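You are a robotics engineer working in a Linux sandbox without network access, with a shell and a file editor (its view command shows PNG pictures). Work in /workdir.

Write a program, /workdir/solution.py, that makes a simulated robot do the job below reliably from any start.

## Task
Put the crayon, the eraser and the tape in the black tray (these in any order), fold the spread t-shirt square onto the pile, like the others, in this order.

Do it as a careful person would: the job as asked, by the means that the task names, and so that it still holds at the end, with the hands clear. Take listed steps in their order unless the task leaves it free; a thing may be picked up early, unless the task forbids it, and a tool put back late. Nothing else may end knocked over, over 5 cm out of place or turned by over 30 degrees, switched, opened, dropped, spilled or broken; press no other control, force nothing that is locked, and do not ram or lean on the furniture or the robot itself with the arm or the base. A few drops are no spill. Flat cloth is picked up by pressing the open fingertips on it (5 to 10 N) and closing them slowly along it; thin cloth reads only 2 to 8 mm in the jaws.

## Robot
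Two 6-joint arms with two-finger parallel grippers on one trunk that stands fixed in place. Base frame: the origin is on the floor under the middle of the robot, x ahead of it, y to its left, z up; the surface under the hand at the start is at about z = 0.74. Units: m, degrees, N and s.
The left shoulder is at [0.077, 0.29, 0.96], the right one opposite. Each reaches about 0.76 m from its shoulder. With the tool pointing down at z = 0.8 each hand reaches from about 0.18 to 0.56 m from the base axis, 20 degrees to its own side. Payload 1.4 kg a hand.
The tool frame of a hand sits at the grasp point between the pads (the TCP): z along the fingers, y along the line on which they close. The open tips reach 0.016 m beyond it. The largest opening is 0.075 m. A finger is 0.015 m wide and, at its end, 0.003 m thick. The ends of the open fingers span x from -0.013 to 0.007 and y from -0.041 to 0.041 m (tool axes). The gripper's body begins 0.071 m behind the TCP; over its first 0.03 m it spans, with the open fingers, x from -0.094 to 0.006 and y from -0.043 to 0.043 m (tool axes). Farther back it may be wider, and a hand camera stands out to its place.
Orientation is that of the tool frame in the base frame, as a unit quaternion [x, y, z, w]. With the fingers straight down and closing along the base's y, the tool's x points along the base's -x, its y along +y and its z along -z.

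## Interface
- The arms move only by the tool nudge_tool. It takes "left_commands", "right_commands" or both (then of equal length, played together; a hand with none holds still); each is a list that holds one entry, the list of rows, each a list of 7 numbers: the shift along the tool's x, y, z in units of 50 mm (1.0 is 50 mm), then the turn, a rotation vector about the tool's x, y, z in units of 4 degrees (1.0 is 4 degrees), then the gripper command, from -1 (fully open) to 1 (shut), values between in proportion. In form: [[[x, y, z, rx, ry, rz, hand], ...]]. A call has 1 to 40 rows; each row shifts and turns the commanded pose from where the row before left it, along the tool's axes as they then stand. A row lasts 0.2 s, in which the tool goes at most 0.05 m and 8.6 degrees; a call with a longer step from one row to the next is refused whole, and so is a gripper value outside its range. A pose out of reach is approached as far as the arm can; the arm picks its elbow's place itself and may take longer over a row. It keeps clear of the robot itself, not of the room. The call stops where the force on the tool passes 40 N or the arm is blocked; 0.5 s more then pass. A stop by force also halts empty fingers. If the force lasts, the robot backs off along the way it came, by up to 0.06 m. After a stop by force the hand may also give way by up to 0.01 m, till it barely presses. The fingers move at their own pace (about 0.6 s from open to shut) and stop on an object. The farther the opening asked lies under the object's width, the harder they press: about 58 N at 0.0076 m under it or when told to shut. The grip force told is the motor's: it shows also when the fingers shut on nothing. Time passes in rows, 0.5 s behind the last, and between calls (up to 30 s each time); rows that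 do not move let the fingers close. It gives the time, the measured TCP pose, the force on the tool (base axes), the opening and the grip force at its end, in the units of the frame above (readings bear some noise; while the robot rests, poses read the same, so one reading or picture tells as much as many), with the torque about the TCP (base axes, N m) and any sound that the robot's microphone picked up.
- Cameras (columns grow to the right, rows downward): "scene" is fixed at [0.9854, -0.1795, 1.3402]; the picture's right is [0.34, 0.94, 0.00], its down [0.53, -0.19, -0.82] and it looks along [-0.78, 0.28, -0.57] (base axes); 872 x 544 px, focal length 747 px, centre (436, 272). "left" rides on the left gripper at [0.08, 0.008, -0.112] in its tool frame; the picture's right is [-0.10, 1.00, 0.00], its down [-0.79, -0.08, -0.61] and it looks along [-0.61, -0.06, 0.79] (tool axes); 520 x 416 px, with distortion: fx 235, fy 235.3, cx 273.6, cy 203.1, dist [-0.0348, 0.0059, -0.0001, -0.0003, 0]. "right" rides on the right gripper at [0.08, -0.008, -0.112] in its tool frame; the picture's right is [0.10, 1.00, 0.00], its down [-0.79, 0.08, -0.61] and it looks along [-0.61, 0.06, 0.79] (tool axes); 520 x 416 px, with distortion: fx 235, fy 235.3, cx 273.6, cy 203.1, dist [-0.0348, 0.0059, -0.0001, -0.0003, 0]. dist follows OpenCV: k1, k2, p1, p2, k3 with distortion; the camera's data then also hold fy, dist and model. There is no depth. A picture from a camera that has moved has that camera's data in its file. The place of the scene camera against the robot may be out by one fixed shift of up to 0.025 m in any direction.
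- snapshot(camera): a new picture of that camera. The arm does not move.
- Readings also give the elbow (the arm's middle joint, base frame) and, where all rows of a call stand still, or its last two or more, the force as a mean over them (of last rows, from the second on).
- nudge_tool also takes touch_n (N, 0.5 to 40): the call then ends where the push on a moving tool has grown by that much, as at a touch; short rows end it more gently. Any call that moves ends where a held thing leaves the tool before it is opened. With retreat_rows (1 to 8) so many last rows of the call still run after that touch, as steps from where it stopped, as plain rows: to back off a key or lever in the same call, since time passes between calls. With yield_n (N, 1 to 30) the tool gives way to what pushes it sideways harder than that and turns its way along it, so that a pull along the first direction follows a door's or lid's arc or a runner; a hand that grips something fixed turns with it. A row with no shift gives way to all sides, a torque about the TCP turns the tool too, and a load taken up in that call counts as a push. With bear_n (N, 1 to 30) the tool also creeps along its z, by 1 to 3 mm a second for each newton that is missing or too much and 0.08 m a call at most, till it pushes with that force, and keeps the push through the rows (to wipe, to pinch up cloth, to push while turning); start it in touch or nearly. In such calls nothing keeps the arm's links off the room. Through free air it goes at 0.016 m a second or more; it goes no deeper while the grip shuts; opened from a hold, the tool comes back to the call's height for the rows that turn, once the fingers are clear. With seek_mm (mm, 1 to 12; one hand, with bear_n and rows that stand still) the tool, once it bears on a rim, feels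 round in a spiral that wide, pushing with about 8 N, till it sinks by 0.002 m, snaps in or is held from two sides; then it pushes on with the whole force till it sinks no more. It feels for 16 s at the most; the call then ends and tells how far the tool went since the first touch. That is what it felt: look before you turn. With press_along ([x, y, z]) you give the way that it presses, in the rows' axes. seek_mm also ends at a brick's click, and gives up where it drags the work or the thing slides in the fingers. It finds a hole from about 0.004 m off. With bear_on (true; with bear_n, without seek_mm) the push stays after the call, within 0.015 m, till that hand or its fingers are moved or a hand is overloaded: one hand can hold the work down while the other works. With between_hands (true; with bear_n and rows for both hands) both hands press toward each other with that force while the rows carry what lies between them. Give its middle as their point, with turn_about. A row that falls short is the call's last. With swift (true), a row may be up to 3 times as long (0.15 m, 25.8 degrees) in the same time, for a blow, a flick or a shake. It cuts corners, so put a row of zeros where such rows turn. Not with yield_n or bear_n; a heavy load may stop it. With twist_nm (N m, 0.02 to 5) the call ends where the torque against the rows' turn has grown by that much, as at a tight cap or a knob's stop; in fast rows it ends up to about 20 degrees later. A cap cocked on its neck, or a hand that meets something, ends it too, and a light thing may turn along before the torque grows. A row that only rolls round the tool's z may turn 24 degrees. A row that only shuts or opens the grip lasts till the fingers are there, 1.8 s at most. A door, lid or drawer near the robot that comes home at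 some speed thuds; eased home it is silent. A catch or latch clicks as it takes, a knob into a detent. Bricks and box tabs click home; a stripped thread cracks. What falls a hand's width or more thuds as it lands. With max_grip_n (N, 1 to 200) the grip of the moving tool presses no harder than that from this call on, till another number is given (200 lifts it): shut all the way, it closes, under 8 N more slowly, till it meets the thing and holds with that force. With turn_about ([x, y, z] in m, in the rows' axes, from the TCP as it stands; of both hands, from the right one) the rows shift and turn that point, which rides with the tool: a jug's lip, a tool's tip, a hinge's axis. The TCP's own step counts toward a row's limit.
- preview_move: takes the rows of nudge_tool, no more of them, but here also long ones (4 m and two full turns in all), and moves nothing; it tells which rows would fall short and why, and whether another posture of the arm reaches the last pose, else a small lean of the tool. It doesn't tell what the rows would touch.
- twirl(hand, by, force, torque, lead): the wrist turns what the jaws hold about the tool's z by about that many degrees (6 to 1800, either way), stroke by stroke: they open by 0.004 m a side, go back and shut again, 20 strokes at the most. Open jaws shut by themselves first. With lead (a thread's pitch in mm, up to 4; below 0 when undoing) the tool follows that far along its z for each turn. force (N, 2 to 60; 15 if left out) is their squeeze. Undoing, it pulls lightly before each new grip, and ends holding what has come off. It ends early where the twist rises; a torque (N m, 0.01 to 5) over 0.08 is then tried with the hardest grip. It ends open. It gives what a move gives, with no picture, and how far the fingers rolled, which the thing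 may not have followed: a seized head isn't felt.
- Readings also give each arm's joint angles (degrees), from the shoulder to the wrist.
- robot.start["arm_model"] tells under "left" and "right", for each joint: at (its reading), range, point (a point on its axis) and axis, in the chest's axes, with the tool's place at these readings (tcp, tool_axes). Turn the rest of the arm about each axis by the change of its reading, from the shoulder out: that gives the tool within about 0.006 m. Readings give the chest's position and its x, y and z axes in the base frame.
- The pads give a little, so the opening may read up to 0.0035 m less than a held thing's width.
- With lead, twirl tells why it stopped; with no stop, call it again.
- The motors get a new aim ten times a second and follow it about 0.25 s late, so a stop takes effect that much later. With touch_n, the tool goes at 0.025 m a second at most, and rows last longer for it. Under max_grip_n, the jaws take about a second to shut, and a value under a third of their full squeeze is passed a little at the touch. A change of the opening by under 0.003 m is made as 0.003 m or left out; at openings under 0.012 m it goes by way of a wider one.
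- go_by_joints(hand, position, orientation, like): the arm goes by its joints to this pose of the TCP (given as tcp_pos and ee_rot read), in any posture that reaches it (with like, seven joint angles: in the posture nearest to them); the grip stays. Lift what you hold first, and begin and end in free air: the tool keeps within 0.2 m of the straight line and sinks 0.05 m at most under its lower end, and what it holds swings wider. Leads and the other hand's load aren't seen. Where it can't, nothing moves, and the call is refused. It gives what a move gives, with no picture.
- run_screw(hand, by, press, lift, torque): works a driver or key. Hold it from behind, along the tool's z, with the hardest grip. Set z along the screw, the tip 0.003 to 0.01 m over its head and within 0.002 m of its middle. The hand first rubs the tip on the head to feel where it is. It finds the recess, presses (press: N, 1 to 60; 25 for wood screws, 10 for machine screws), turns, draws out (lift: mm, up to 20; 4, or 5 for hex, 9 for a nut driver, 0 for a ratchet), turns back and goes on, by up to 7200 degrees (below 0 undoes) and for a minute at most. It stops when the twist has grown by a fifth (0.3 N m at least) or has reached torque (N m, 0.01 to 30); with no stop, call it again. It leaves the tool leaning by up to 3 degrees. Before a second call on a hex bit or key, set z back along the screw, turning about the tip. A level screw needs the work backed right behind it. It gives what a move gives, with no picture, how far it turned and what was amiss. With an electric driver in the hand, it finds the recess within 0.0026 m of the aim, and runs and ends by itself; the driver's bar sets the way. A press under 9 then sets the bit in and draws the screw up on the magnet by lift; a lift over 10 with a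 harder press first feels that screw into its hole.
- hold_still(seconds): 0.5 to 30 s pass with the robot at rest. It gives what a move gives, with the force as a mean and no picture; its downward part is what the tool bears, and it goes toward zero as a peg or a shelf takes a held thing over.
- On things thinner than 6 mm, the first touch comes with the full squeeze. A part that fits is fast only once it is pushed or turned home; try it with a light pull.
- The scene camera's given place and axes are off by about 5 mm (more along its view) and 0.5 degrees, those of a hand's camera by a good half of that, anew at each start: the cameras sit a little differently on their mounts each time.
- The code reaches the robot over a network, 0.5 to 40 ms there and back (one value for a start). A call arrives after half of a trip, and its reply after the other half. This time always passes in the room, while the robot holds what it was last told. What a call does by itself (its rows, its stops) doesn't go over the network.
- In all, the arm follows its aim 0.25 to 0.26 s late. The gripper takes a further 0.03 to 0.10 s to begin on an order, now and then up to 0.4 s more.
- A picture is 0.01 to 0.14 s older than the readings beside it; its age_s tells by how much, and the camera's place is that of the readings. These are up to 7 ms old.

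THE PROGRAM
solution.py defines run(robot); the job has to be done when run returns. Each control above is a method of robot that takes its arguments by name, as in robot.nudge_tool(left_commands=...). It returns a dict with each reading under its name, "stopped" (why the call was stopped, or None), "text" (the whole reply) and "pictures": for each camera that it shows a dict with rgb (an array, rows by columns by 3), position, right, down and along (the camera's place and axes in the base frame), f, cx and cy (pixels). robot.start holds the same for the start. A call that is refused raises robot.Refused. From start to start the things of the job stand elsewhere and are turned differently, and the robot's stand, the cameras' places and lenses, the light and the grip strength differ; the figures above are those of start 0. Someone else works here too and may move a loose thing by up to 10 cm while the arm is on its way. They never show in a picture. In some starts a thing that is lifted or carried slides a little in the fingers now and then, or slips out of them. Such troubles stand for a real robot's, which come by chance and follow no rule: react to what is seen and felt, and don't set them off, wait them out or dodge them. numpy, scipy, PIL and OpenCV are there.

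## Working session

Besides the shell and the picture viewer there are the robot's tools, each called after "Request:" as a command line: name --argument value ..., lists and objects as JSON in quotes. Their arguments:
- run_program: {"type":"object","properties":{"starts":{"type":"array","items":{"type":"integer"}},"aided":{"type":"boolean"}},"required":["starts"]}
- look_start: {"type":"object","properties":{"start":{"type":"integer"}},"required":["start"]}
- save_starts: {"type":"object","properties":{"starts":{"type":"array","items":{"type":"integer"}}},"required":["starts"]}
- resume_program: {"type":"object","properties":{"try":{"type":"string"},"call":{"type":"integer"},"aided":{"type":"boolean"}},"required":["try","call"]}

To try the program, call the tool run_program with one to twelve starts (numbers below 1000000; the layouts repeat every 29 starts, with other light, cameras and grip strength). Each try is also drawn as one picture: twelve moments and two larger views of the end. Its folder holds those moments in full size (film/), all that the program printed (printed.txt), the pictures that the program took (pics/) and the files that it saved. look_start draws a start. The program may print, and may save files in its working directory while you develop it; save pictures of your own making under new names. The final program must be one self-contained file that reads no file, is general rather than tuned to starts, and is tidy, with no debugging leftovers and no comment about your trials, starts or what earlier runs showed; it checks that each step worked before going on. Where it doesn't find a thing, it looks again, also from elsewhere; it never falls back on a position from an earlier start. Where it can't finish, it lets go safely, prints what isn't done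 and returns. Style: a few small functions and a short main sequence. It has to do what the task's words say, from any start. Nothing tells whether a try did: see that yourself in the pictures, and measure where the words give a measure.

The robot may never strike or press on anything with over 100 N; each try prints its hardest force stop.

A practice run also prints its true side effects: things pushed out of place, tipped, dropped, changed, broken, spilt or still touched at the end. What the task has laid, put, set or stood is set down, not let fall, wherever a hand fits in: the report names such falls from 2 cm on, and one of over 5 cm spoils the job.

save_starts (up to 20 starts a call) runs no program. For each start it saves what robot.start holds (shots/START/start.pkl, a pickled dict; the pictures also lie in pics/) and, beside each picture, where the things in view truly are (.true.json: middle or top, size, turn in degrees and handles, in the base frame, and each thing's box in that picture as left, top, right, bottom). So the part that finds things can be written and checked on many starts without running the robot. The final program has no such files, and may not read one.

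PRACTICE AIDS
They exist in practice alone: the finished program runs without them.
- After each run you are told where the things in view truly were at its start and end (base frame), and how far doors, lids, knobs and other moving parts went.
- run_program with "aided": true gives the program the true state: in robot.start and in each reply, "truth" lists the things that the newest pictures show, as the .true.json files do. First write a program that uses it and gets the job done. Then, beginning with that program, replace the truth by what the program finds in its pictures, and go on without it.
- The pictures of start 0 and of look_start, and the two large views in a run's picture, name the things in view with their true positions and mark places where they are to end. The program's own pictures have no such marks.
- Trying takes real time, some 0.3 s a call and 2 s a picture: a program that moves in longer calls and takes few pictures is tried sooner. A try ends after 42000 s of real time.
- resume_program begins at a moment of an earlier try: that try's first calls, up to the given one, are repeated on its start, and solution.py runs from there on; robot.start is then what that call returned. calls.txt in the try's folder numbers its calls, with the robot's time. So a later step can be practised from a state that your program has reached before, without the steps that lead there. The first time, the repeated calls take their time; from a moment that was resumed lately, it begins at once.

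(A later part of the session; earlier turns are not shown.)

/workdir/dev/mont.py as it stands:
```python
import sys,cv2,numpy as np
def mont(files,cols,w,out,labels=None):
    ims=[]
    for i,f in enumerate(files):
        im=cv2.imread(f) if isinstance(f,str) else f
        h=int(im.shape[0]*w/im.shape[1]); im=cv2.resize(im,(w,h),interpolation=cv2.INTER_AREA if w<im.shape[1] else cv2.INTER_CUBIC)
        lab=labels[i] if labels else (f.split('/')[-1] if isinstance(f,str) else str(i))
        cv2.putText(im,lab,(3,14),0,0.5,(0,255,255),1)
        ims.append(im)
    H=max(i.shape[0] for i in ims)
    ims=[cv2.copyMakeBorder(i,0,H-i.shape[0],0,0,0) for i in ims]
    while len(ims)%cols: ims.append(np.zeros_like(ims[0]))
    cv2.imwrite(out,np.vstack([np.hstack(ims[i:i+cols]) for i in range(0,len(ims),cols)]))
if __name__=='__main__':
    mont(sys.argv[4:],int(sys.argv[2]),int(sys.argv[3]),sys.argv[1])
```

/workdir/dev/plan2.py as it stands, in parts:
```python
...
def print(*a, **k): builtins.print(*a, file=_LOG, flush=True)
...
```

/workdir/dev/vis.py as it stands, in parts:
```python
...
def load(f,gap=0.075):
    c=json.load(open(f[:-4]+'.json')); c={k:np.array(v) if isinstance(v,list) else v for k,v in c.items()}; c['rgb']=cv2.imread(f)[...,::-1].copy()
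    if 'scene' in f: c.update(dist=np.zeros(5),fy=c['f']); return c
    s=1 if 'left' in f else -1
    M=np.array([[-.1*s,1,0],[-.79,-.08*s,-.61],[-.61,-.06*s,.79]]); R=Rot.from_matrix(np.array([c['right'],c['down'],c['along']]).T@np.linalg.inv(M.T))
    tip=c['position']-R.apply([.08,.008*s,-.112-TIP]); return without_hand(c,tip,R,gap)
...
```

View /workdir/runs/017_start7/film.png

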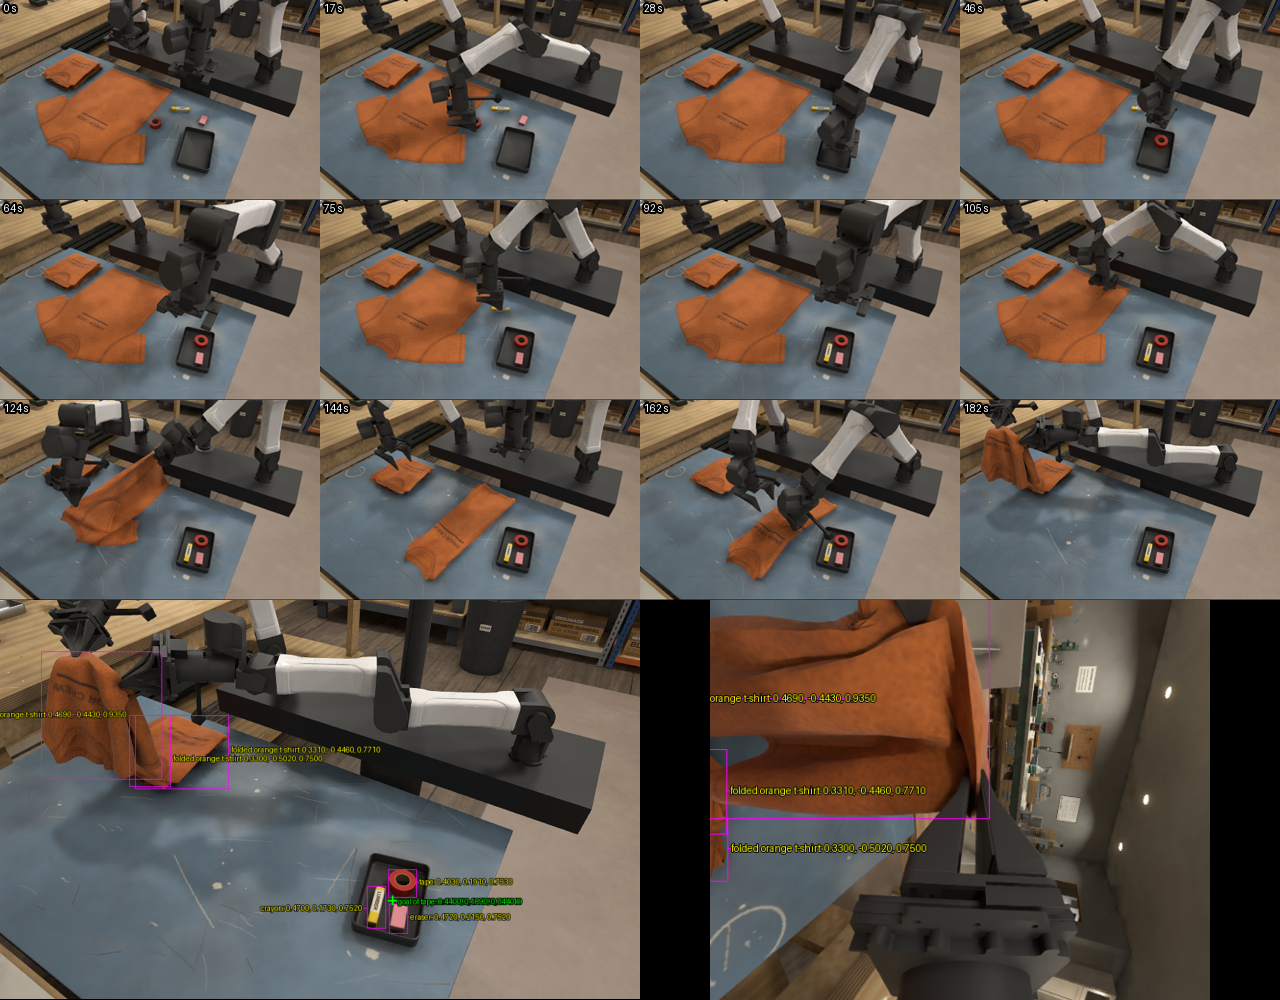

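```bash
cd /workdir; for d in runs/016_start* runs/017_start*; do grep -B1 -E "forearm|force on the tool passed" $d/log.txt | grep -v "^--" | paste - - | sed -E "s/ +/ /g; s/op=.*NOTE//; s/stops so far[^|]*//" | cut -c1-230 | sed "s|^|$(basename $d)|"; done
```

```text
016_start24 t=46.7 r n=7 tip=[ 0.3268 -0.4514 0.7535] err=[-1.2 -4.4 -1.5] F=[-1.5, 2.4, -0.1]  the right forearm leant on something, up to 10 N
016_start27 t=55.8 r n=9 tip=[ 0.4353 -0.4452 0.7532] err=[-0.7 1.8 -1.8] F=[-3.4, 1.9, 0.8]  the right forearm leant on something, up to 6 N
017_start14 t=152.8 r n=5 tip=[ 0.3901 -0.5885 0.7556] err=[-1.1 4.9 3.6] F=[-5.1, 9.0, 3.2]  the right forearm leant on something, up to 10 N
017_start14 t=155.3 r n=10 tip=[ 0.3958 -0.4615 0.7472] err=[ 9.8 -14.5 -7.8] F=[-1.4, -0.9, 1.1]  the right forearm leant on something, up to 12 N
017_start18 t=78.7 l n=3 tip=[0.7125 0.1487 0.7759] err=[-0.5 5.9 -4.1] F=[2.5, -0.6, -3.3]  | stopped in row 3 (left hand): the force on the tool passed its limit at 40 N (the readings are from after the stop); the commanded pose is now the
017_start18 t=105.0 l n=9 tip=[0.7196 0.1437 0.8071] err=[ 54.5 0.9 -31.1] F=[-20.4, 2.7, -6.7]  | stopped in row 1 (left hand): the force on the tool passed its limit at 40 N (the readings are from after the stop); the commanded pose is now
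017_start19 t=146.7 r n=10 tip=[ 0.3987 -0.4503 0.7528] err=[-1.3 -3.3 -2.2] F=[-1.2, 2.2, 0.3]  the right forearm leant on something, up to 8 N
017_start20 t=155.4 r n=10 tip=[ 0.3166 -0.4502 0.7533] err=[-1.4 -3.2 -1.7] F=[-2.1, 3.1, 1.4]  the right forearm leant on something, up to 4 N
017_start26 t=144.4 r n=5 tip=[ 0.3405 -0.5438 0.7539] err=[ 1.9 -0.3 1.9] F=[-1.7, 1.0, 3.3]  the right forearm leant on something, up to 6 N
017_start26 t=146.5 r n=8 tip=[ 0.3385 -0.4482 0.7547] err=[ 2.5 -1.2 -0.3] F=[-2.0, 2.3, 1.2]  the right forearm leant on something, up to 9 N
017_start28 t=148.1 r n=13 tip=[ 0.4066 -0.4783 0.7476] err=[ 24.6 -31.3 -7.4] F=[-3.3, 1.6, 0.7]  | stopped in row 13 (right hand): the force on the tool passed its limit at 40 N (the readings are from after the stop); the commanded pose is
017_start3 t=181.5 r n=5 tip=[ 0.3835 -0.548 0.8118] err=[-1.1 -0.5 59.8] F=[2.5, -3.1, 4.5]  | stopped in row 5 (right hand): the force on the tool passed its limit at 52 N (the readings are from after the stop); the commanded pose is now 
017_start3 t=228.1 r n=8 tip=[ 0.3776 -0.1983 0.7487] err=[-6.4 60.2 -6.3] F=[-0.8, 0.3, 0.4]  | stopped in row 5 (right hand): the force on the tool passed its limit at 40 N (the readings are from after the stop); the commanded pose is now
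017_start7 t=142.5 r n=15 tip=[ 0.345 -0.6785 0.7529] err=[ 9. -231.5 -2.1] F=[2.9, -4.6, 1.7]  the right forearm leant on something, up to 12 N | | stopped in row 5 (right hand): the arm was blocked (forearm on something outside); the comm
017_start7 t=144.2 r n=6 tip=[ 0.3361 -0.4381 0.8332] err=[0.1 3.9 2.2] F=[4.1, -2.9, -0.9]  the right forearm leant on something, up to 7 N | 
017_start7 t=182.2 r n=55 tip=[ 0.4446 -0.4755 1.0519] err=[ 0.2 7.1 -2.6] F=[0.5, 0.9, -1.4]  | stopped in row 6 (left hand): the force on the tool passed its limit at 40 N (the readings are from after the stop); the commanded pose is now 
```

```bash
cd /workdir; cat runs/017_start14/printed.txt | head -40; sed -n 105,116p runs/017_start14/calls.txt | cut -c1-200; python3 -c "
import pickle
s=pickle.load(open('shots/14/start.pkl','rb')); print(s['text'][:3000])"
```

```text
t 211
105 120.5 s nudge_tool
106 120.5 s snapshot
107 123.6 s nudge_tool
108 124.7 s hold_still
109 124.7 s snapshot
110 126.8 s nudge_tool
111 129.9 s nudge_tool
112 132.9 s nudge_tool
113 135.4 s nudge_tool
114 138.5 s nudge_tool
115 139.8 s nudge_tool
116 141.0 s nudge_tool
t: 0.0
left_tcp_pos: [0.312, 0.2437, 0.9764]
left_ee_rot: [0.003, 1.0, 0.002, 0.002]
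left_ft_force: [-0.4, -0.1, -0.9]
left_wrist_torque: [0.01, -0.02, 0.02]
left_opening: 0.0751
left_grip_force: 0.0
left_joint angles: [10.9, 6.2, 0.0, 98.8, 74.8, 90.3, 10.7]
left_elbow: [0.108, 0.2911, 1.2219]
right_tcp_pos: [0.266, -0.061, 1.0032]
right_ee_rot: [-0.002, 1.0, 0.003, 0.0]
right_ft_force: [0.8, 0.2, -0.1]
right_wrist_torque: [0.03, 0.0, -0.01]
right_opening: 0.0751
right_grip_force: 0.2
right_joint angles: [43.6, 16.3, 0.0, 80.5, 82.8, 89.7, 43.4]
right_elbow: [0.1282, -0.235, 1.2132]
chest position: [-0.0, 0.0001, 0.9601]
chest axes: [[1.0, -0.0004, 0.0], [0.0004, 1.0, 0.0], [0.0, 0.0, 1.0]]
```

```bash
cd /workdir; ls runs/017_start14/pics | grep -E "right.png|scene.png" | tr '\n' ' '; grep -n -E " (149|150|151|152|153|154|155|156)\.[0-9] s" runs/017_start14/calls.txt
```

```text
000_right.png 000_scene.png 126_scene.png 129_right.png 143_right.png 144_scene.png 147_right.png 153_right.png 156_right.png 157_scene.png 162_right.png 169_scene.png 171_scene.png 173_scene.png 179_right.png 180_scene.png 183_right.png 188_right.png 192_right.png 193_right.png 122:122 150.0 s nudge_tool
123:123 151.0 s hold_still
124:124 151.0 s snapshot
125:125 152.8 s nudge_tool
126:126 155.3 s nudge_tool
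127:127 156.2 s nudge_tool
```

```bash
cd /workdir; python3 dev/mont.py dev/m1.png 2 700 runs/017_start14/pics/143_right.png runs/017_start14/pics/147_right.png runs/017_start14/pics/144_scene.png runs/017_start14/pics/153_right.png
```

```text
(no output)
```

View /workdir/dev/m1.png

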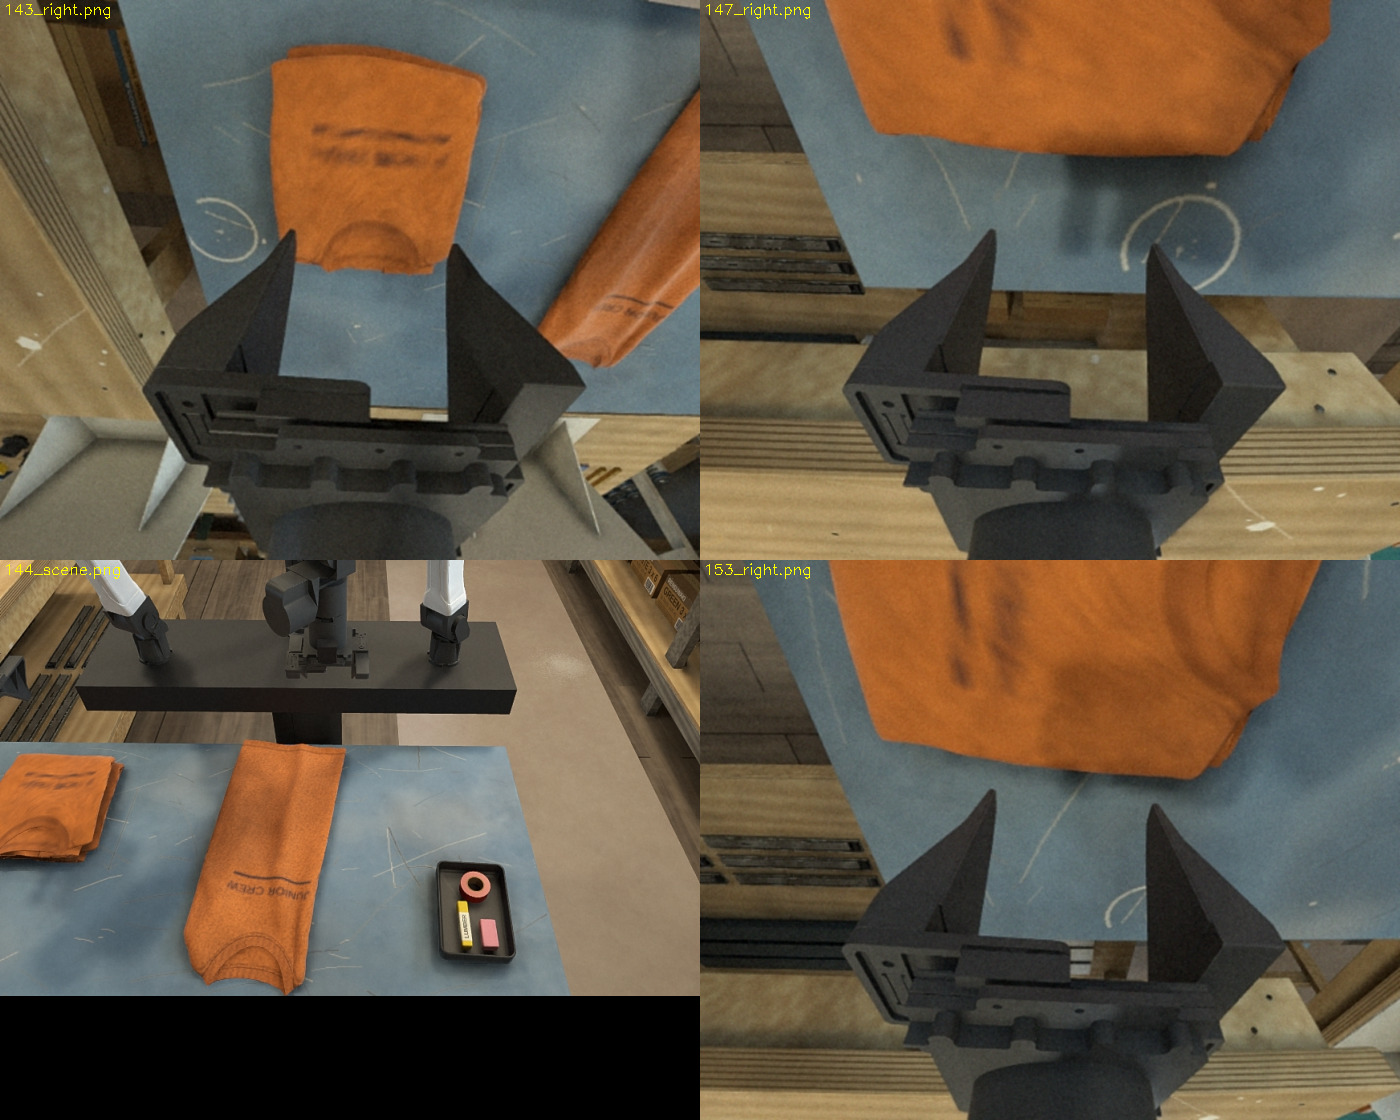

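```bash
cd /workdir; cat dev/vis.py; cat > dev/t20.py <<'E'
import sys; sys.path.insert(0,'/workdir'); sys.path.insert(0,'/workdir/dev')
from vis import *
import solution as S, numpy as np, cv2
# side views: for a series of heights, warp the pictures to plane z and stack to find the bench edge
fs=['runs/017_start14/pics/%s_right.png'%n for n in ('143','147','153')]
def ray(p,u,v):
    K=np.array([[p['f'],0,p['cx']],[0,p['fy'],p['cy']],[0,0,1]])
    x,y=cv2.undistortPoints(np.array([[[u,v]]],'f8'),K,np.array(p['dist']))[0,0]
    return np.array(p['position']), x*np.array(p['right'])+y*np.array(p['down'])+np.array(p['along'])
P=[load(f) for f in fs]
for p in P: print(p['position'])
s=520/700
for name,pts in (('low',[(0,(190*s,375*s)),(1,(60*s,428*s)),(1,(640*s,425*s)),(2,(60*s,490*s)),(2,(600*s,497*s))]),):
    pass
for i,p in enumerate(P): cv2.imwrite(f'dev/b{i}.png',cv2.resize(cv2.imread(fs[i]),None,fx=2,fy=2))
E
python3 dev/t20.py; python3 dev/mont.py dev/m1.png 2 1040 dev/b0.png dev/b1.png dev/b2.png
```

```text
import os,json,glob,sys; sys.path.insert(0,'/workdir/dev')
from mont import mont
os.chdir('/tmp')
for _f in ('a_core','b_see','c_items','d_shirt'):
    if os.path.exists(f'/workdir/src/{_f}.py'): exec(open(f'/workdir/src/{_f}.py').read())
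os.chdir('/workdir')
def load(f,gap=0.075):
    c=json.load(open(f[:-4]+'.json')); c={k:np.array(v) if isinstance(v,list) else v for k,v in c.items()}; c['rgb']=cv2.imread(f)[...,::-1].copy()
    if 'scene' in f: c.update(dist=np.zeros(5),fy=c['f']); return c
    s=1 if 'left' in f else -1
    M=np.array([[-.1*s,1,0],[-.79,-.08*s,-.61],[-.61,-.06*s,.79]]); R=Rot.from_matrix(np.array([c['right'],c['down'],c['along']]).T@np.linalg.inv(M.T))
    tip=c['position']-R.apply([.08,.008*s,-.112-TIP]); return without_hand(c,tip,R,gap)
def show(pic,shape,place,half=0.06,size=240):
    g=np.linspace(half,-half,size); rgb=top_view(pic,place.xy,0,g,g,shape.z); m=(shape.colour(rgb)*rgb.any(-1)*255).astype('u1'); im=np.hstack([rgb[...,::-1],np.dstack([m]*3)]).copy()
    for o in shape.outlines:
        p=((half-turned(o,place.yaw)[:,::-1])/(2*half)*size).astype('i4'); cv2.polylines(im,[p,p+[size,0]],True,(0,255,0),1)
    return im
[ 0.2496 -0.4509  1.0922]
[ 0.3781 -0.4931  0.9532]
[ 0.377  -0.3523  0.9561]
```

View /workdir/dev/m1.png

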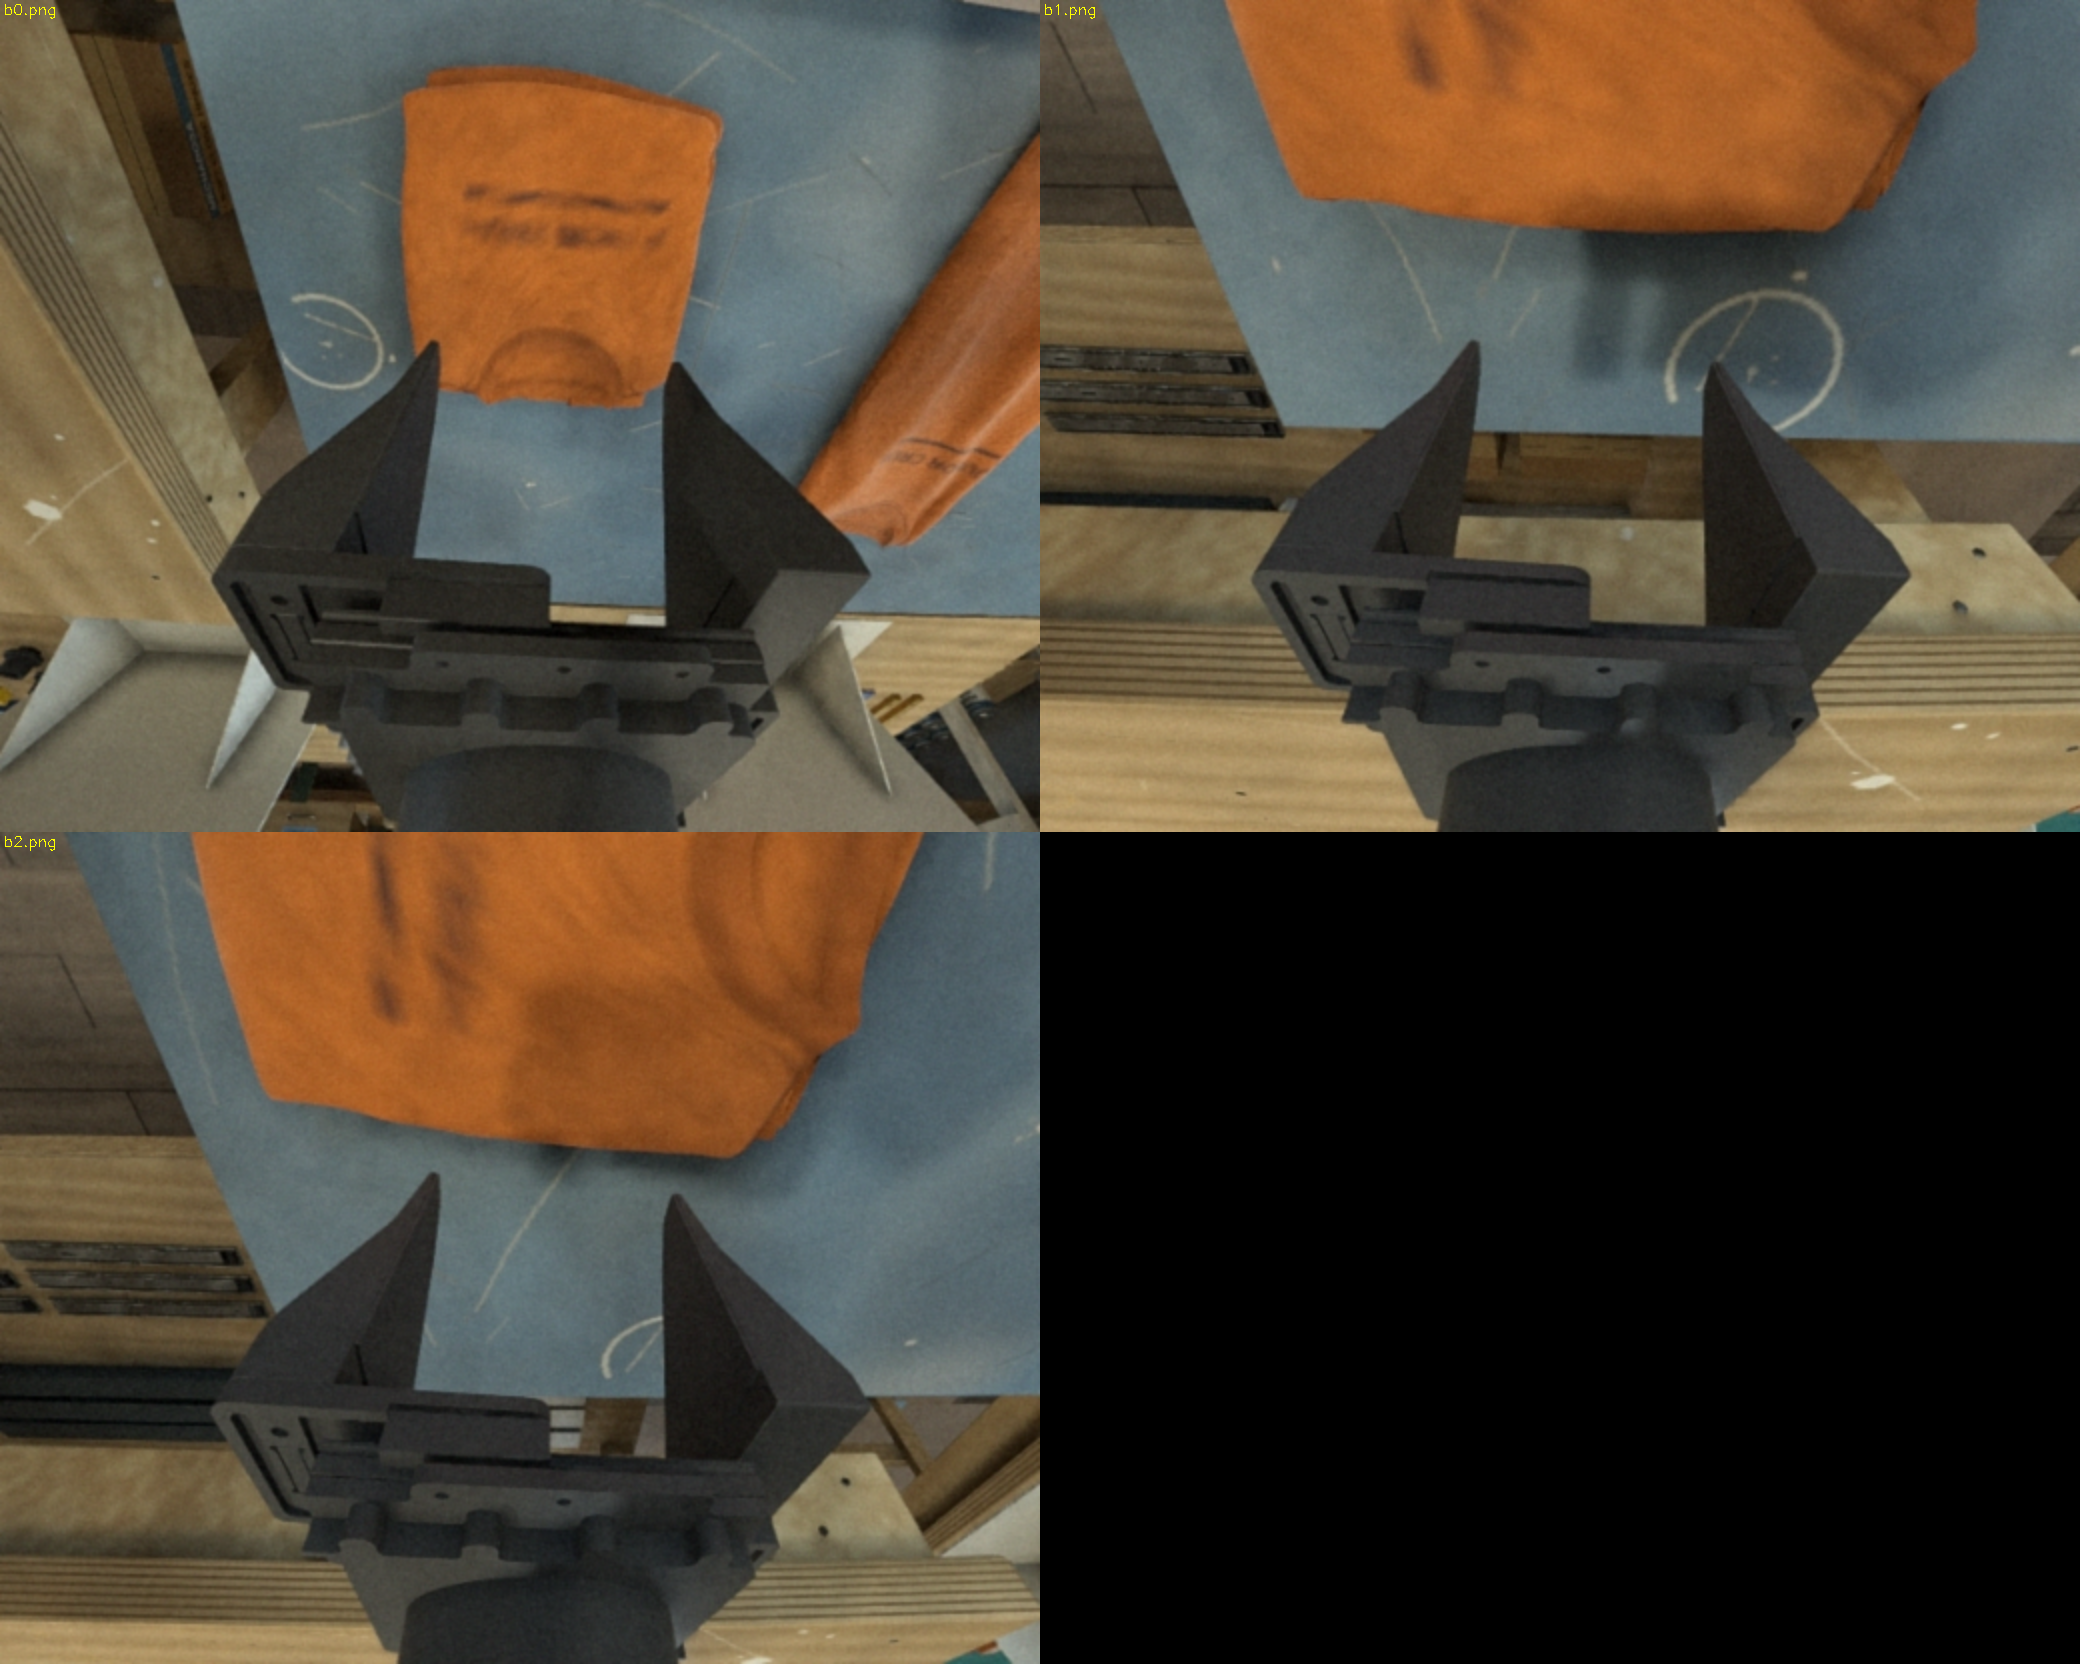

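```bash
cd /workdir; cat >> dev/t20.py <<'E'
def line(p,uv):
    o,d=ray(p,uv[0]/2,uv[1]/2); return o[1:],d[1:]/np.linalg.norm(d[1:])
L=[line(P[0],(120,450)),line(P[1],(150,705)),line(P[1],(900,705)),line(P[2],(150,790)),line(P[2],(900,788))]
A=np.array([[d[1],-d[0]] for o,d in L]); b=np.array([d[1]*o[0]-d[0]*o[1] for o,d in L])
print('bench top edge y,z',np.linalg.lstsq(A,b,rcond=None)[:2])
o,d=ray(P[1],300,218); print('table edge',o+d*(0.74-o[2])/d[2])
E
python3 dev/t20.py
```

```text
[ 0.2496 -0.4509  1.0922]
[ 0.3781 -0.4931  0.9532]
[ 0.377  -0.3523  0.9561]
bench top edge y,z (array([-0.7022,  0.8813]), array([0.]))
table edge [ 0.4145 -0.6794  0.74  ]
```

```bash
cd /workdir; echo == 22; tail -22 runs/017_start22/log.txt | cut -c1-330; echo == 1; tail -12 runs/017_start1/log.txt | cut -c1-250; ls runs/017_start1/pics | tail -8
```

```text
== 22
 t=89.0 l n=1 tip=[0.4094 0.1175 0.7531] err=[0.7 0.7 4.1] F=[0.1, -0.7, 0.1] op=0.0237 gf=0.0 w=272 
 t=90.4 l n=4 tip=[0.408  0.1179 0.8121] err=[-0.7  1.1  3.1] F=[-0.1, 0.2, -1.4] op=0.0237 gf=0.1 w=277 
 t=91.7 l n=4 tip=[0.3945 0.1368 0.9635] err=[ 0.5 -3.2  3.5] F=[-3.6, 2.0, -1.5] op=0.0745 gf=0.0 w=281 
search tray [0.394 0.14 ] Place(xy=array([0.396, 0.142]), yaw=172.0, score=0.4818747341632843)
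 t=93.9 l n=1 tip=[0.3977 0.1402 0.9456] err=[ 1.7 -1.8  5.6] F=[0.3, -0.9, 1.3] op=0.0745 gf=0.1 w=288 
over tray Place(xy=array([0.394, 0.142]), yaw=172.0, score=0.47696674998601274)
in tray {'tape': Place(xy=array([0.368, 0.158]), yaw=0.0, score=0.9024789903249906), 'eraser': Place(xy=array([0.428, 0.156]), yaw=170.0, score=0.8331196199870462), 'crayon': Place(xy=array([0.416, 0.118]), yaw=170.0, score=0.6368618670294877)} []
 t=96.7 l n=5 tip=[ 0.2476 -0.0014  0.9536] err=[ 2.6 -1.4 -6.4] F=[-1.8, 1.6, -1.4] op=0.0745 gf=0.2 w=297 
search t-shirt [0.24 0.  ] Place(xy=array([ 0.272, -0.206]), yaw=0.0, score=0.9681611871868372)
 t=100.0 l n=6 tip=[ 0.2717 -0.2036  0.8018] err=[-0.3  2.4  1.8] F=[-3.1, 6.9, -0.9] op=0.0745 gf=0.0 w=308 
home in hem Place(xy=array([ 0.272, -0.206]), yaw=0.0, score=0.9681611871868372) Place(xy=array([ 0.264, -0.206]), yaw=0.0, score=0.965709063028451)
 t=103.8 l n=5 tip=[ 0.2573 -0.1957  0.7546] err=[-6.7 10.3 11.6] F=[1.1, 5.1, 12.5] op=0.0391 gf=1.1 w=491 
 t=106.1 l n=5 tip=[ 0.2569 -0.1997  0.7553] err=[-0.4 -4.1  0.7] F=[-1.8, 6.5, 4.9] op=0.003 gf=44.4 w=620 max_grip_n,bear_n,press_along
 t=107.4 l n=4 tip=[ 0.2191 -0.1952  0.778 ] err=[  2.1  -5.4 -10. ] F=[3.5, -4.3, -1.9] op=0.003 gf=43.5 w=677 
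   TRUTH pulled shirt {'corners': [[0.212, -0.444, 0.742], [0.602, -0.526, 0.742], [0.571, 0.017, 0.742], [0.195, -0.121, 0.751]], 'neck': [0.689, -0.248, 0.742], 'top_z': 0.779, 'own_corners': [[0.195, -0.121, 0.751], [0.212, -0.444, 0.742], [0.602, -0.526, 0.742], [0.571, 0.017, 0.742]]}
 t=109.8 r n=9 tip=[ 0.6021 -0.1928  0.8341] err=[ 0.9 -3.   0.8] F=[-7.2, -1.2, -0.9] op=0.075 gf=0.0 w=761 
search shoulder [ 0.637  -0.1898] Place(xy=array([ 0.631 , -0.1698]), yaw=0.0, score=0.9109880700707436)
 t=113.6 r n=7 tip=[ 0.634  -0.171   0.7477] err=[ 5.4 -1.1  4.7] F=[5.5, 1.6, 3.1] op=0.0327 gf=0.1 w=862 
 t=114.3 r n=5 tip=[ 0.6332 -0.1705  0.7472] err=[-0.7  0.5 -0.5] F=[-2.8, -1.2, 1.6] op=0.0327 gf=0.1 w=885 max_grip_n,bear_n,press_along
   NOTE right hand out of reach, approached as far as the arm can: row 1 (row 1: the arm would meet the robot's body; short by 0.0 m and 0.0 degrees)
 t=117.3 l n=12 tip=[ 0.2412 -0.049   1.1275] err=[-1.2 -3.1  2.5] F=[-0.8, -0.4, -2.8] op=0.003 gf=44.0 w=980 
 t=117.3 r n=12 tip=[ 0.6607 -0.01    1.1237] err=[-0.2 -0.1 -1.3] F=[5.1, 3.4, 1.8] op=0.0 gf=37.6 w=980 
== 1
over tray Place(xy=array([0.474, 0.238]), yaw=0.0, score=0.5177804529666901)
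in tray {'tape': Place(xy=array([0.438, 0.248]), yaw=0.0, score=0.8868147075866398), 'eraser': Place(xy=array([0.508, 0.256]), yaw=5.0, score=0.8942046629415269), 'crayon': Place(xy=array([0.498, 0.214]), yaw=0.0, score=0.6604000986554398)} []
 t=121.4 l n=8 tip=[ 0.2449 -0.0002  0.9573] err=[-0.1 -0.2 -2.7] F=[-2.9, 3.8, -1.8] op=0.0749 gf=0.0 w=415 
search t-shirt [0.24 0.  ] Place(xy=array([ 0.21 , -0.078]), yaw=-3.0, score=0.9537733793258667)
 t=124.6 l n=5 tip=[ 0.213  -0.0787  0.7982] err=[ 3.  -0.7 -1.8] F=[-1.1, 1.8, 0.8] op=0.0749 gf=0.1 w=426 
home in hem Place(xy=array([ 0.21 , -0.078]), yaw=-3.0, score=0.9537733793258667) Place(xy=array([ 0.268, -0.116]), yaw=-3.0, score=0.9523333109823081)
 t=126.8 l n=2 tip=[ 0.2704 -0.1185  0.7982] err=[ 2.4 -2.5 -1.8] F=[-4.4, 6.8, 0.7] op=0.0749 gf=0.1 w=435 
home in hem Place(xy=array([ 0.268, -0.116]), yaw=-3.0, score=0.9523333109823081) Place(xy=array([ 0.222, -0.078]), yaw=-3.0, score=0.946588365423667)
 t=128.8 l n=2 tip=[ 0.2239 -0.0781  0.7962] err=[ 1.9 -0.1 -3.8] F=[2.6, -3.4, -0.9] op=0.0749 gf=0.0 w=442 
home in hem Place(xy=array([ 0.222, -0.078]), yaw=-3.0, score=0.946588365423667) Place(xy=array([ 0.25 , -0.082]), yaw=-2.0, score=0.9662907479797116)
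 t=130.7 l n=1 tip=[ 0.2521 -0.0831  0.7983] err=[ 2.1 -1.1 -1.7] F=[-3.7, 4.7, 0.5] op=0.0749 gf=0.1 w=449 
home in hem Place(xy=array([ 0.25 , -0.082]), yaw=-2.0, score=0.9662907479797116) Place(xy=array([ 0.22, -0.08]), yaw=-3.0, score=0.9695597665505267)
144_left.json
144_left.png
147_left.json
147_left.png
151_left.json
151_left.png
154_left.json
154_left.png
```

```bash
cd /workdir; python3 dev/mont.py dev/m1.png 3 520 runs/017_start1/pics/{140,144,147,151,154}_left.png runs/017_start22/pics/$(ls runs/017_start22/pics | grep right.png | tail -1) 2>&1 | tail -1; ls runs/017_start1/pics | grep png | tail -6; ls runs/017_start22/pics | grep png | tail -4; tail -8 runs/017_start22/calls.txt; cat dev/lib0.py | head -80
```

```text
AttributeError: 'NoneType' object has no attribute 'shape'
137_left.png
141_left.png
144_left.png
147_left.png
151_left.png
154_left.png
107_left.png
111_left.png
116_scene.png
119_right.png
97 107.4 s nudge_tool
98 107.5 s snapshot
99 109.8 s nudge_tool
100 110.9 s hold_still
101 110.9 s snapshot
102 113.6 s nudge_tool
103 114.3 s nudge_tool
104 117.3 s nudge_tool
import time, pickle
import numpy as np, cv2
from scipy.spatial.transform import Rotation as Rot, Slerp
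np.set_printoptions(precision=4, suppress=True, linewidth=160)
BASE = {'left': np.array([0.06, 0.30]), 'right': np.array([0.06, -0.30])}
DOWN = Rot.from_quat([0, 1, 0, 0])

def ik(hand, p, R):
    M = R.as_matrix(); z = M[:, 2]
    w6 = np.asarray(p) - 0.1665 * z - 0.044 * M[:, 0]
    d = w6[:2] - BASE[hand]; az = np.arctan2(d[1], d[0])
    er = np.array([np.cos(az), np.sin(az), 0]); et = np.array([-np.sin(az), np.cos(az), 0])
    pitch = np.arctan2(z @ er, z[2]) % (2 * np.pi)
    q6 = np.arcsin(np.clip(z @ et, -1, 1))
    r = np.hypot(*d) - 0.02 - 0.074 * np.sin(pitch); h = w6[2] - 0.96 - 0.074 * np.cos(pitch)
    c = (r * r + h * h - 0.264 ** 2 - 0.2523 ** 2) / (2 * 0.264 * 0.2523)
    if abs(c) > 1: return None
    e = np.arccos(c)
    q2 = np.arctan2(r, h) - np.arctan2(0.2523 * np.sin(e), 0.264 + 0.2523 * np.cos(e))
    q4 = e + np.radians(13.77)
    x0 = np.cos(pitch) * er - np.sin(pitch) * np.array([0, 0, 1.])
    q7 = np.arctan2(np.cross(x0, M[:, 0]) @ z, x0 @ M[:, 0])
    return np.degrees([az, q2, q4, pitch - q2 - q4, q6, q7])

def feasible(hand, p, R, elbow=30):
    q = ik(hand, p, R)
    return q is not None and elbow < q[2] < 170 and abs(q[3]) < 86 and abs(q[4]) < 80 and abs(q[5]) < 115 and -80 < q[1] < 112

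def pose(yaw=0., lean=0., toward=0.):
    """fingers down, turned by yaw about z, tips leaned by lean toward the azimuth"""
    a = np.radians(toward)
    return Rot.from_rotvec(np.radians(lean) * np.array([np.sin(a), -np.cos(a), 0])) * Rot.from_euler('z', yaw, degrees=True) * DOWN

def notes(text):
    return ' | '.join(l for l in text.split('\n') if not l.startswith(('t:', 'left_', 'right_', 'chest', 'left joints allow', 'right joints allow')))

class Bot:
    def __init__(s, robot):
        s.r = robot; s.last = robot.start; s.n = 0; s.err = {}
        s.cmd = {h: s.at(h) for h in BASE}
        s.grip = {h: (-1. if s.last[h + '_opening'] > 0.07 else 1. if s.last[h+'_grip_force']>5 else 1-2*s.last[h + '_opening']/0.075) for h in BASE}
    def at(s, h):
        return np.array(s.last[h + '_tcp_pos']), Rot.from_quat(s.last[h + '_ee_rot'])
    def show(s, tag, hs=('left', 'right')):
        for h in hs:
            p, R = s.at(h); c, C = s.cmd[h]
            print(f"{tag:10s} t={s.last['t']:.1f} {h[0]} p={p} err={np.round((p-c+s.err.pop(h,0))*1000,1)} rot={np.round((R*C.inv()).as_rotvec(degrees=True),1)} F={s.last[h+'_ft_force']} op={s.last[h+'_opening']} gf={s.last[h+'_grip_force']} stop={(s.last['stopped'] or '')[:110]} wall={time.time()-T0:.0f}")
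    def play(s, paths, **kw):
        """paths: hand -> list of (p, R, grip), one per row"""
        n = len(next(iter(paths.values())))
        for i in range(0, n, 40):
            args = {}
            for h, path in paths.items():
                p0, R0 = s.cmd[h]; rows = []
                for p, R, g in path[i:i + 40]:
                    rows.append([*(R0.inv().apply(p - p0) / 0.05), *((R0.inv() * R).as_rotvec(degrees=True) / 4), round(g, 4)])
                    p0, R0 = p, R
                args[h + '_commands'] = [[[float(v) for v in r] for r in rows]]
                s.cmd[h] = (p0, R0); s.grip[h] = g
            s.last = s.r.nudge_tool(**args, **kw)
            note = notes(s.last['text'])
            if note and not (kw.get('touch_n') and 'as much as was asked' in note): print('   NOTE', note[:600])
            if s.last['stopped'] or any(np.linalg.norm(s.at(h)[0] - s.cmd[h][0]) > 0.03 for h in paths):
                for h in paths: s.cmd[h] = s.at(h)
                break
            for h in paths:
                if np.linalg.norm(s.at(h)[0] - s.cmd[h][0]) > 0.005: s.err[h] = s.at(h)[0] - s.cmd[h][0]; s.cmd[h] = (s.at(h)[0], s.cmd[h][1])
        return s.last
    def preview(s, **goals):
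        args = {}
        for h, (p, R, *_) in goals.items():
            p0, R0 = s.cmd[h]
            args[h + '_commands'] = [[[float(v) for v in [*(R0.inv().apply(p - p0) / 0.05), *((R0.inv() * R).as_rotvec(degrees=True) / 4), s.grip[h]]]]]
        return s.r.preview_move(**args)
    def line(s, h, p, R, g, n, frm=None):
        p0, R0 = frm or s.cmd[h]; g0 = s.grip[h]
        sl = Slerp([0, 1], Rot.concatenate([R0, R]))
        return [(p0 + (p - p0) * t, sl(t), g0 + (g - g0) * t) for t in np.arange(1, n + 1) / n]
    def go(s, step=0.04, n=1, left=None, right=None, **kw):
        goals = {}
```

View /workdir/dev/m1.png

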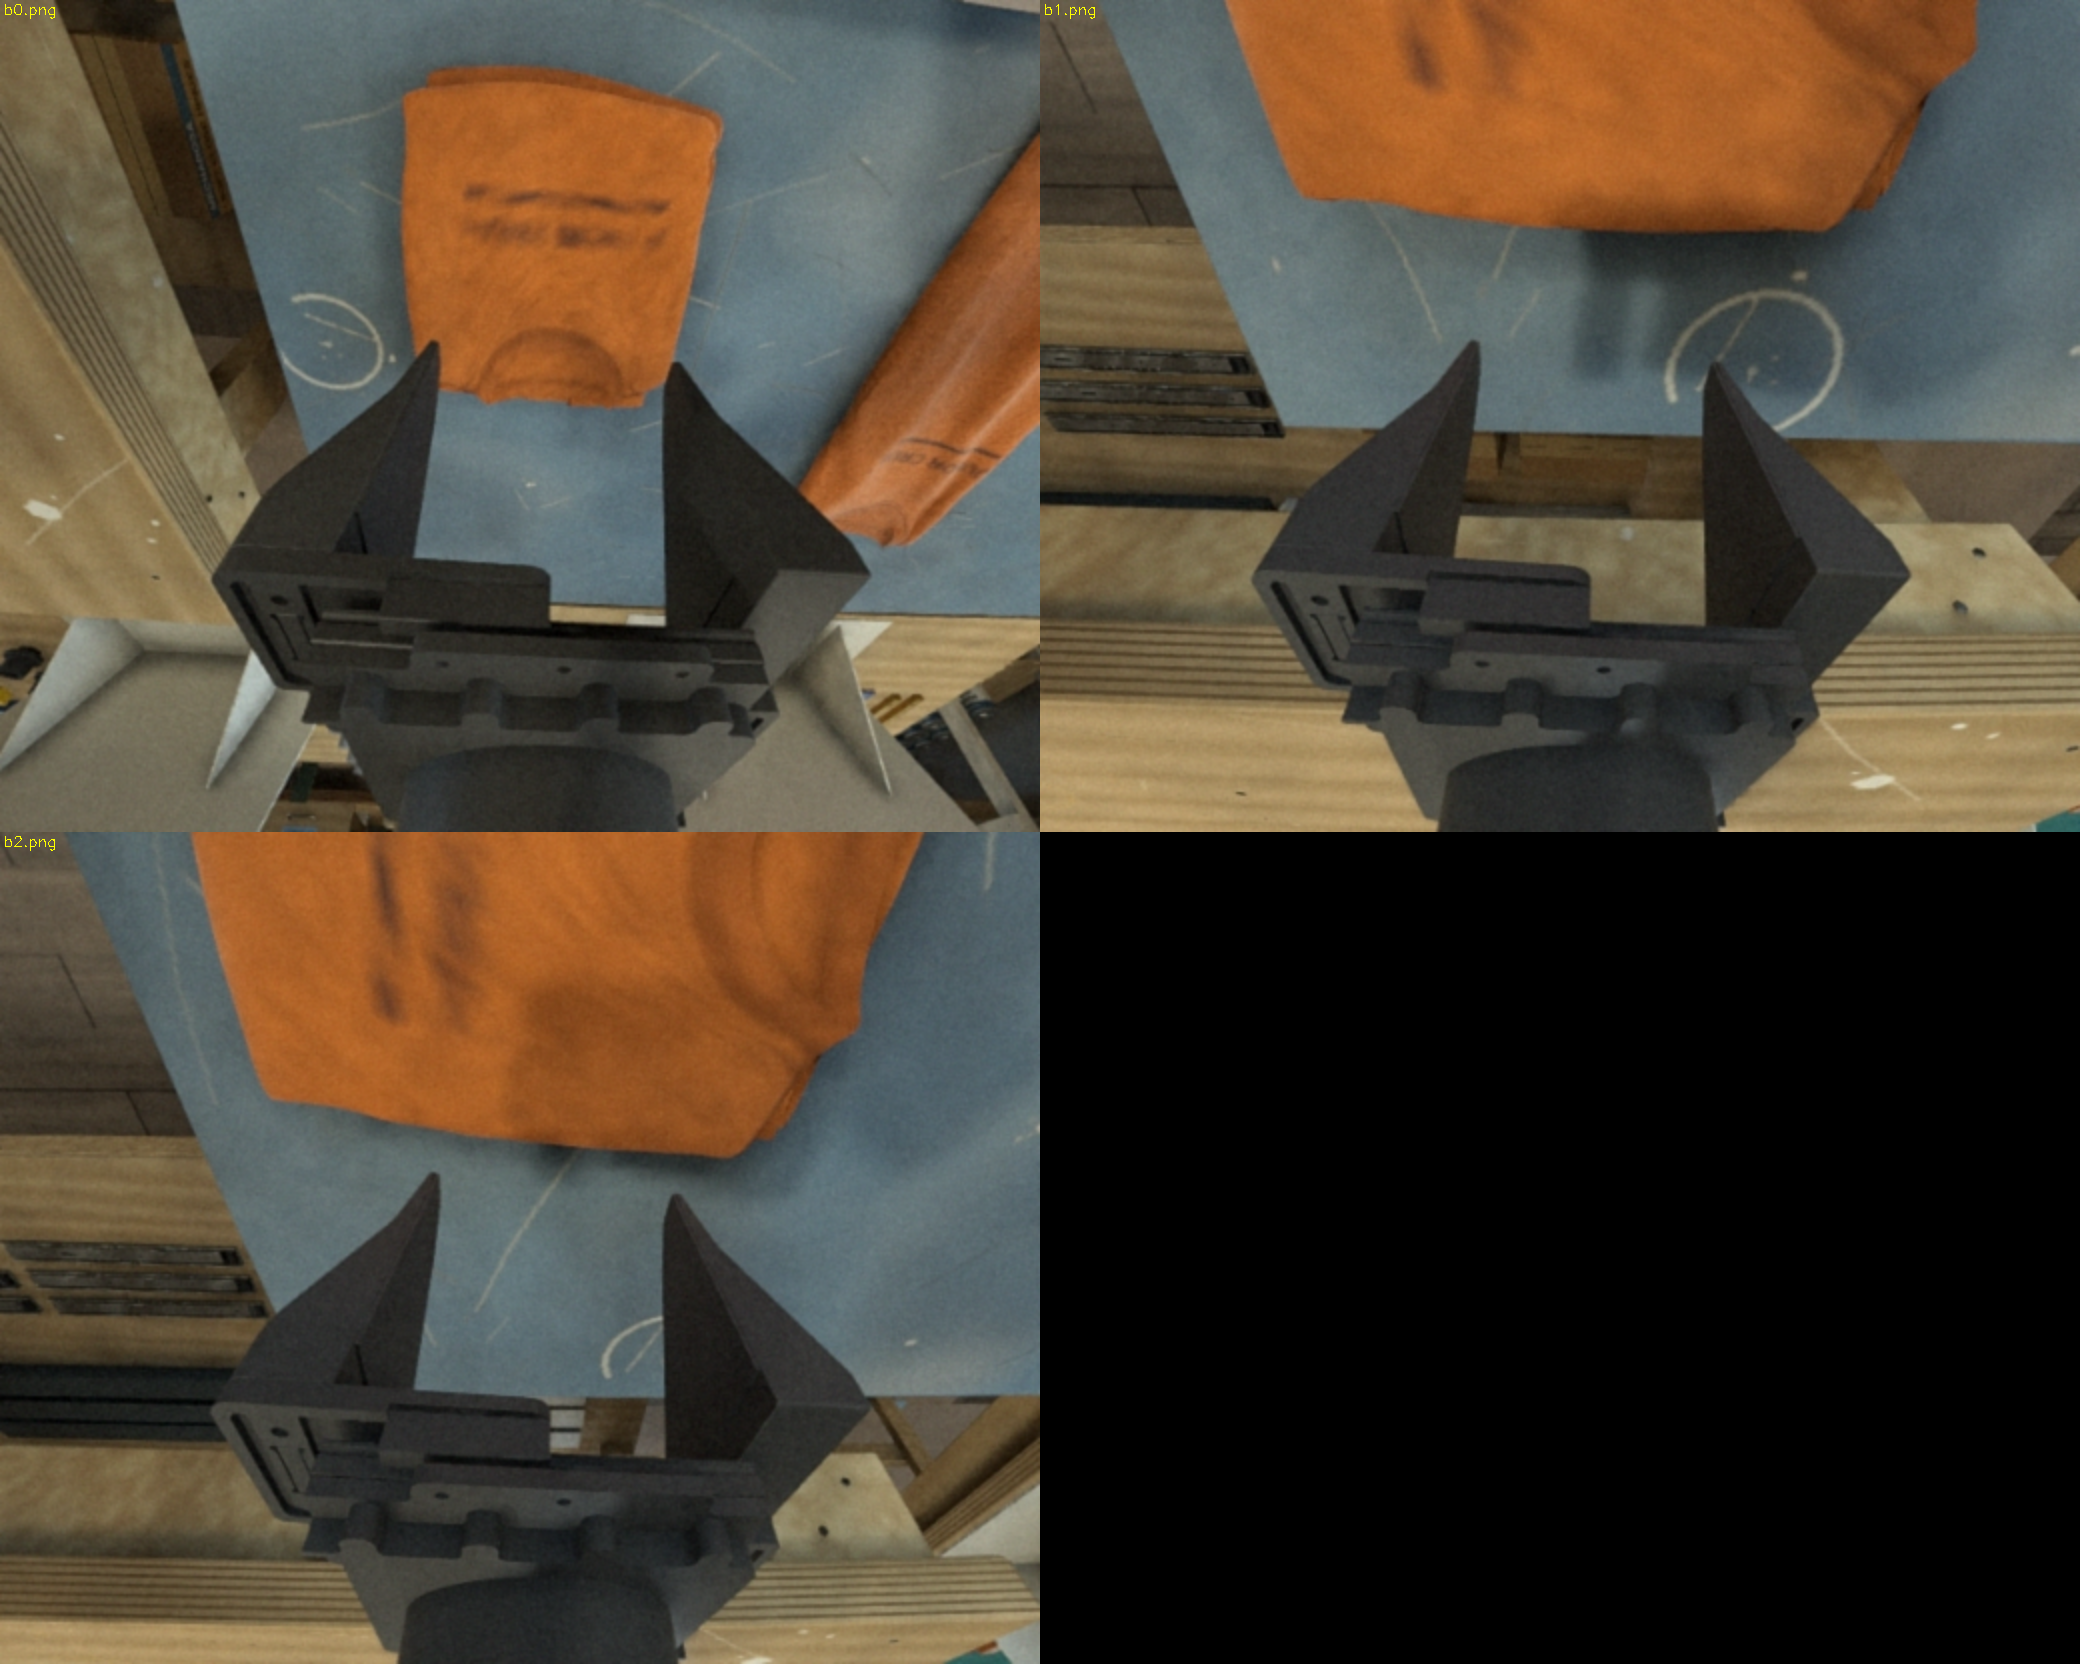

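```bash
cd /workdir; python3 dev/mont.py dev/m1.png 3 440 runs/017_start1/pics/{141,144,147,151,154}_left.png runs/017_start22/pics/116_scene.png
```

```text
(no output)
```

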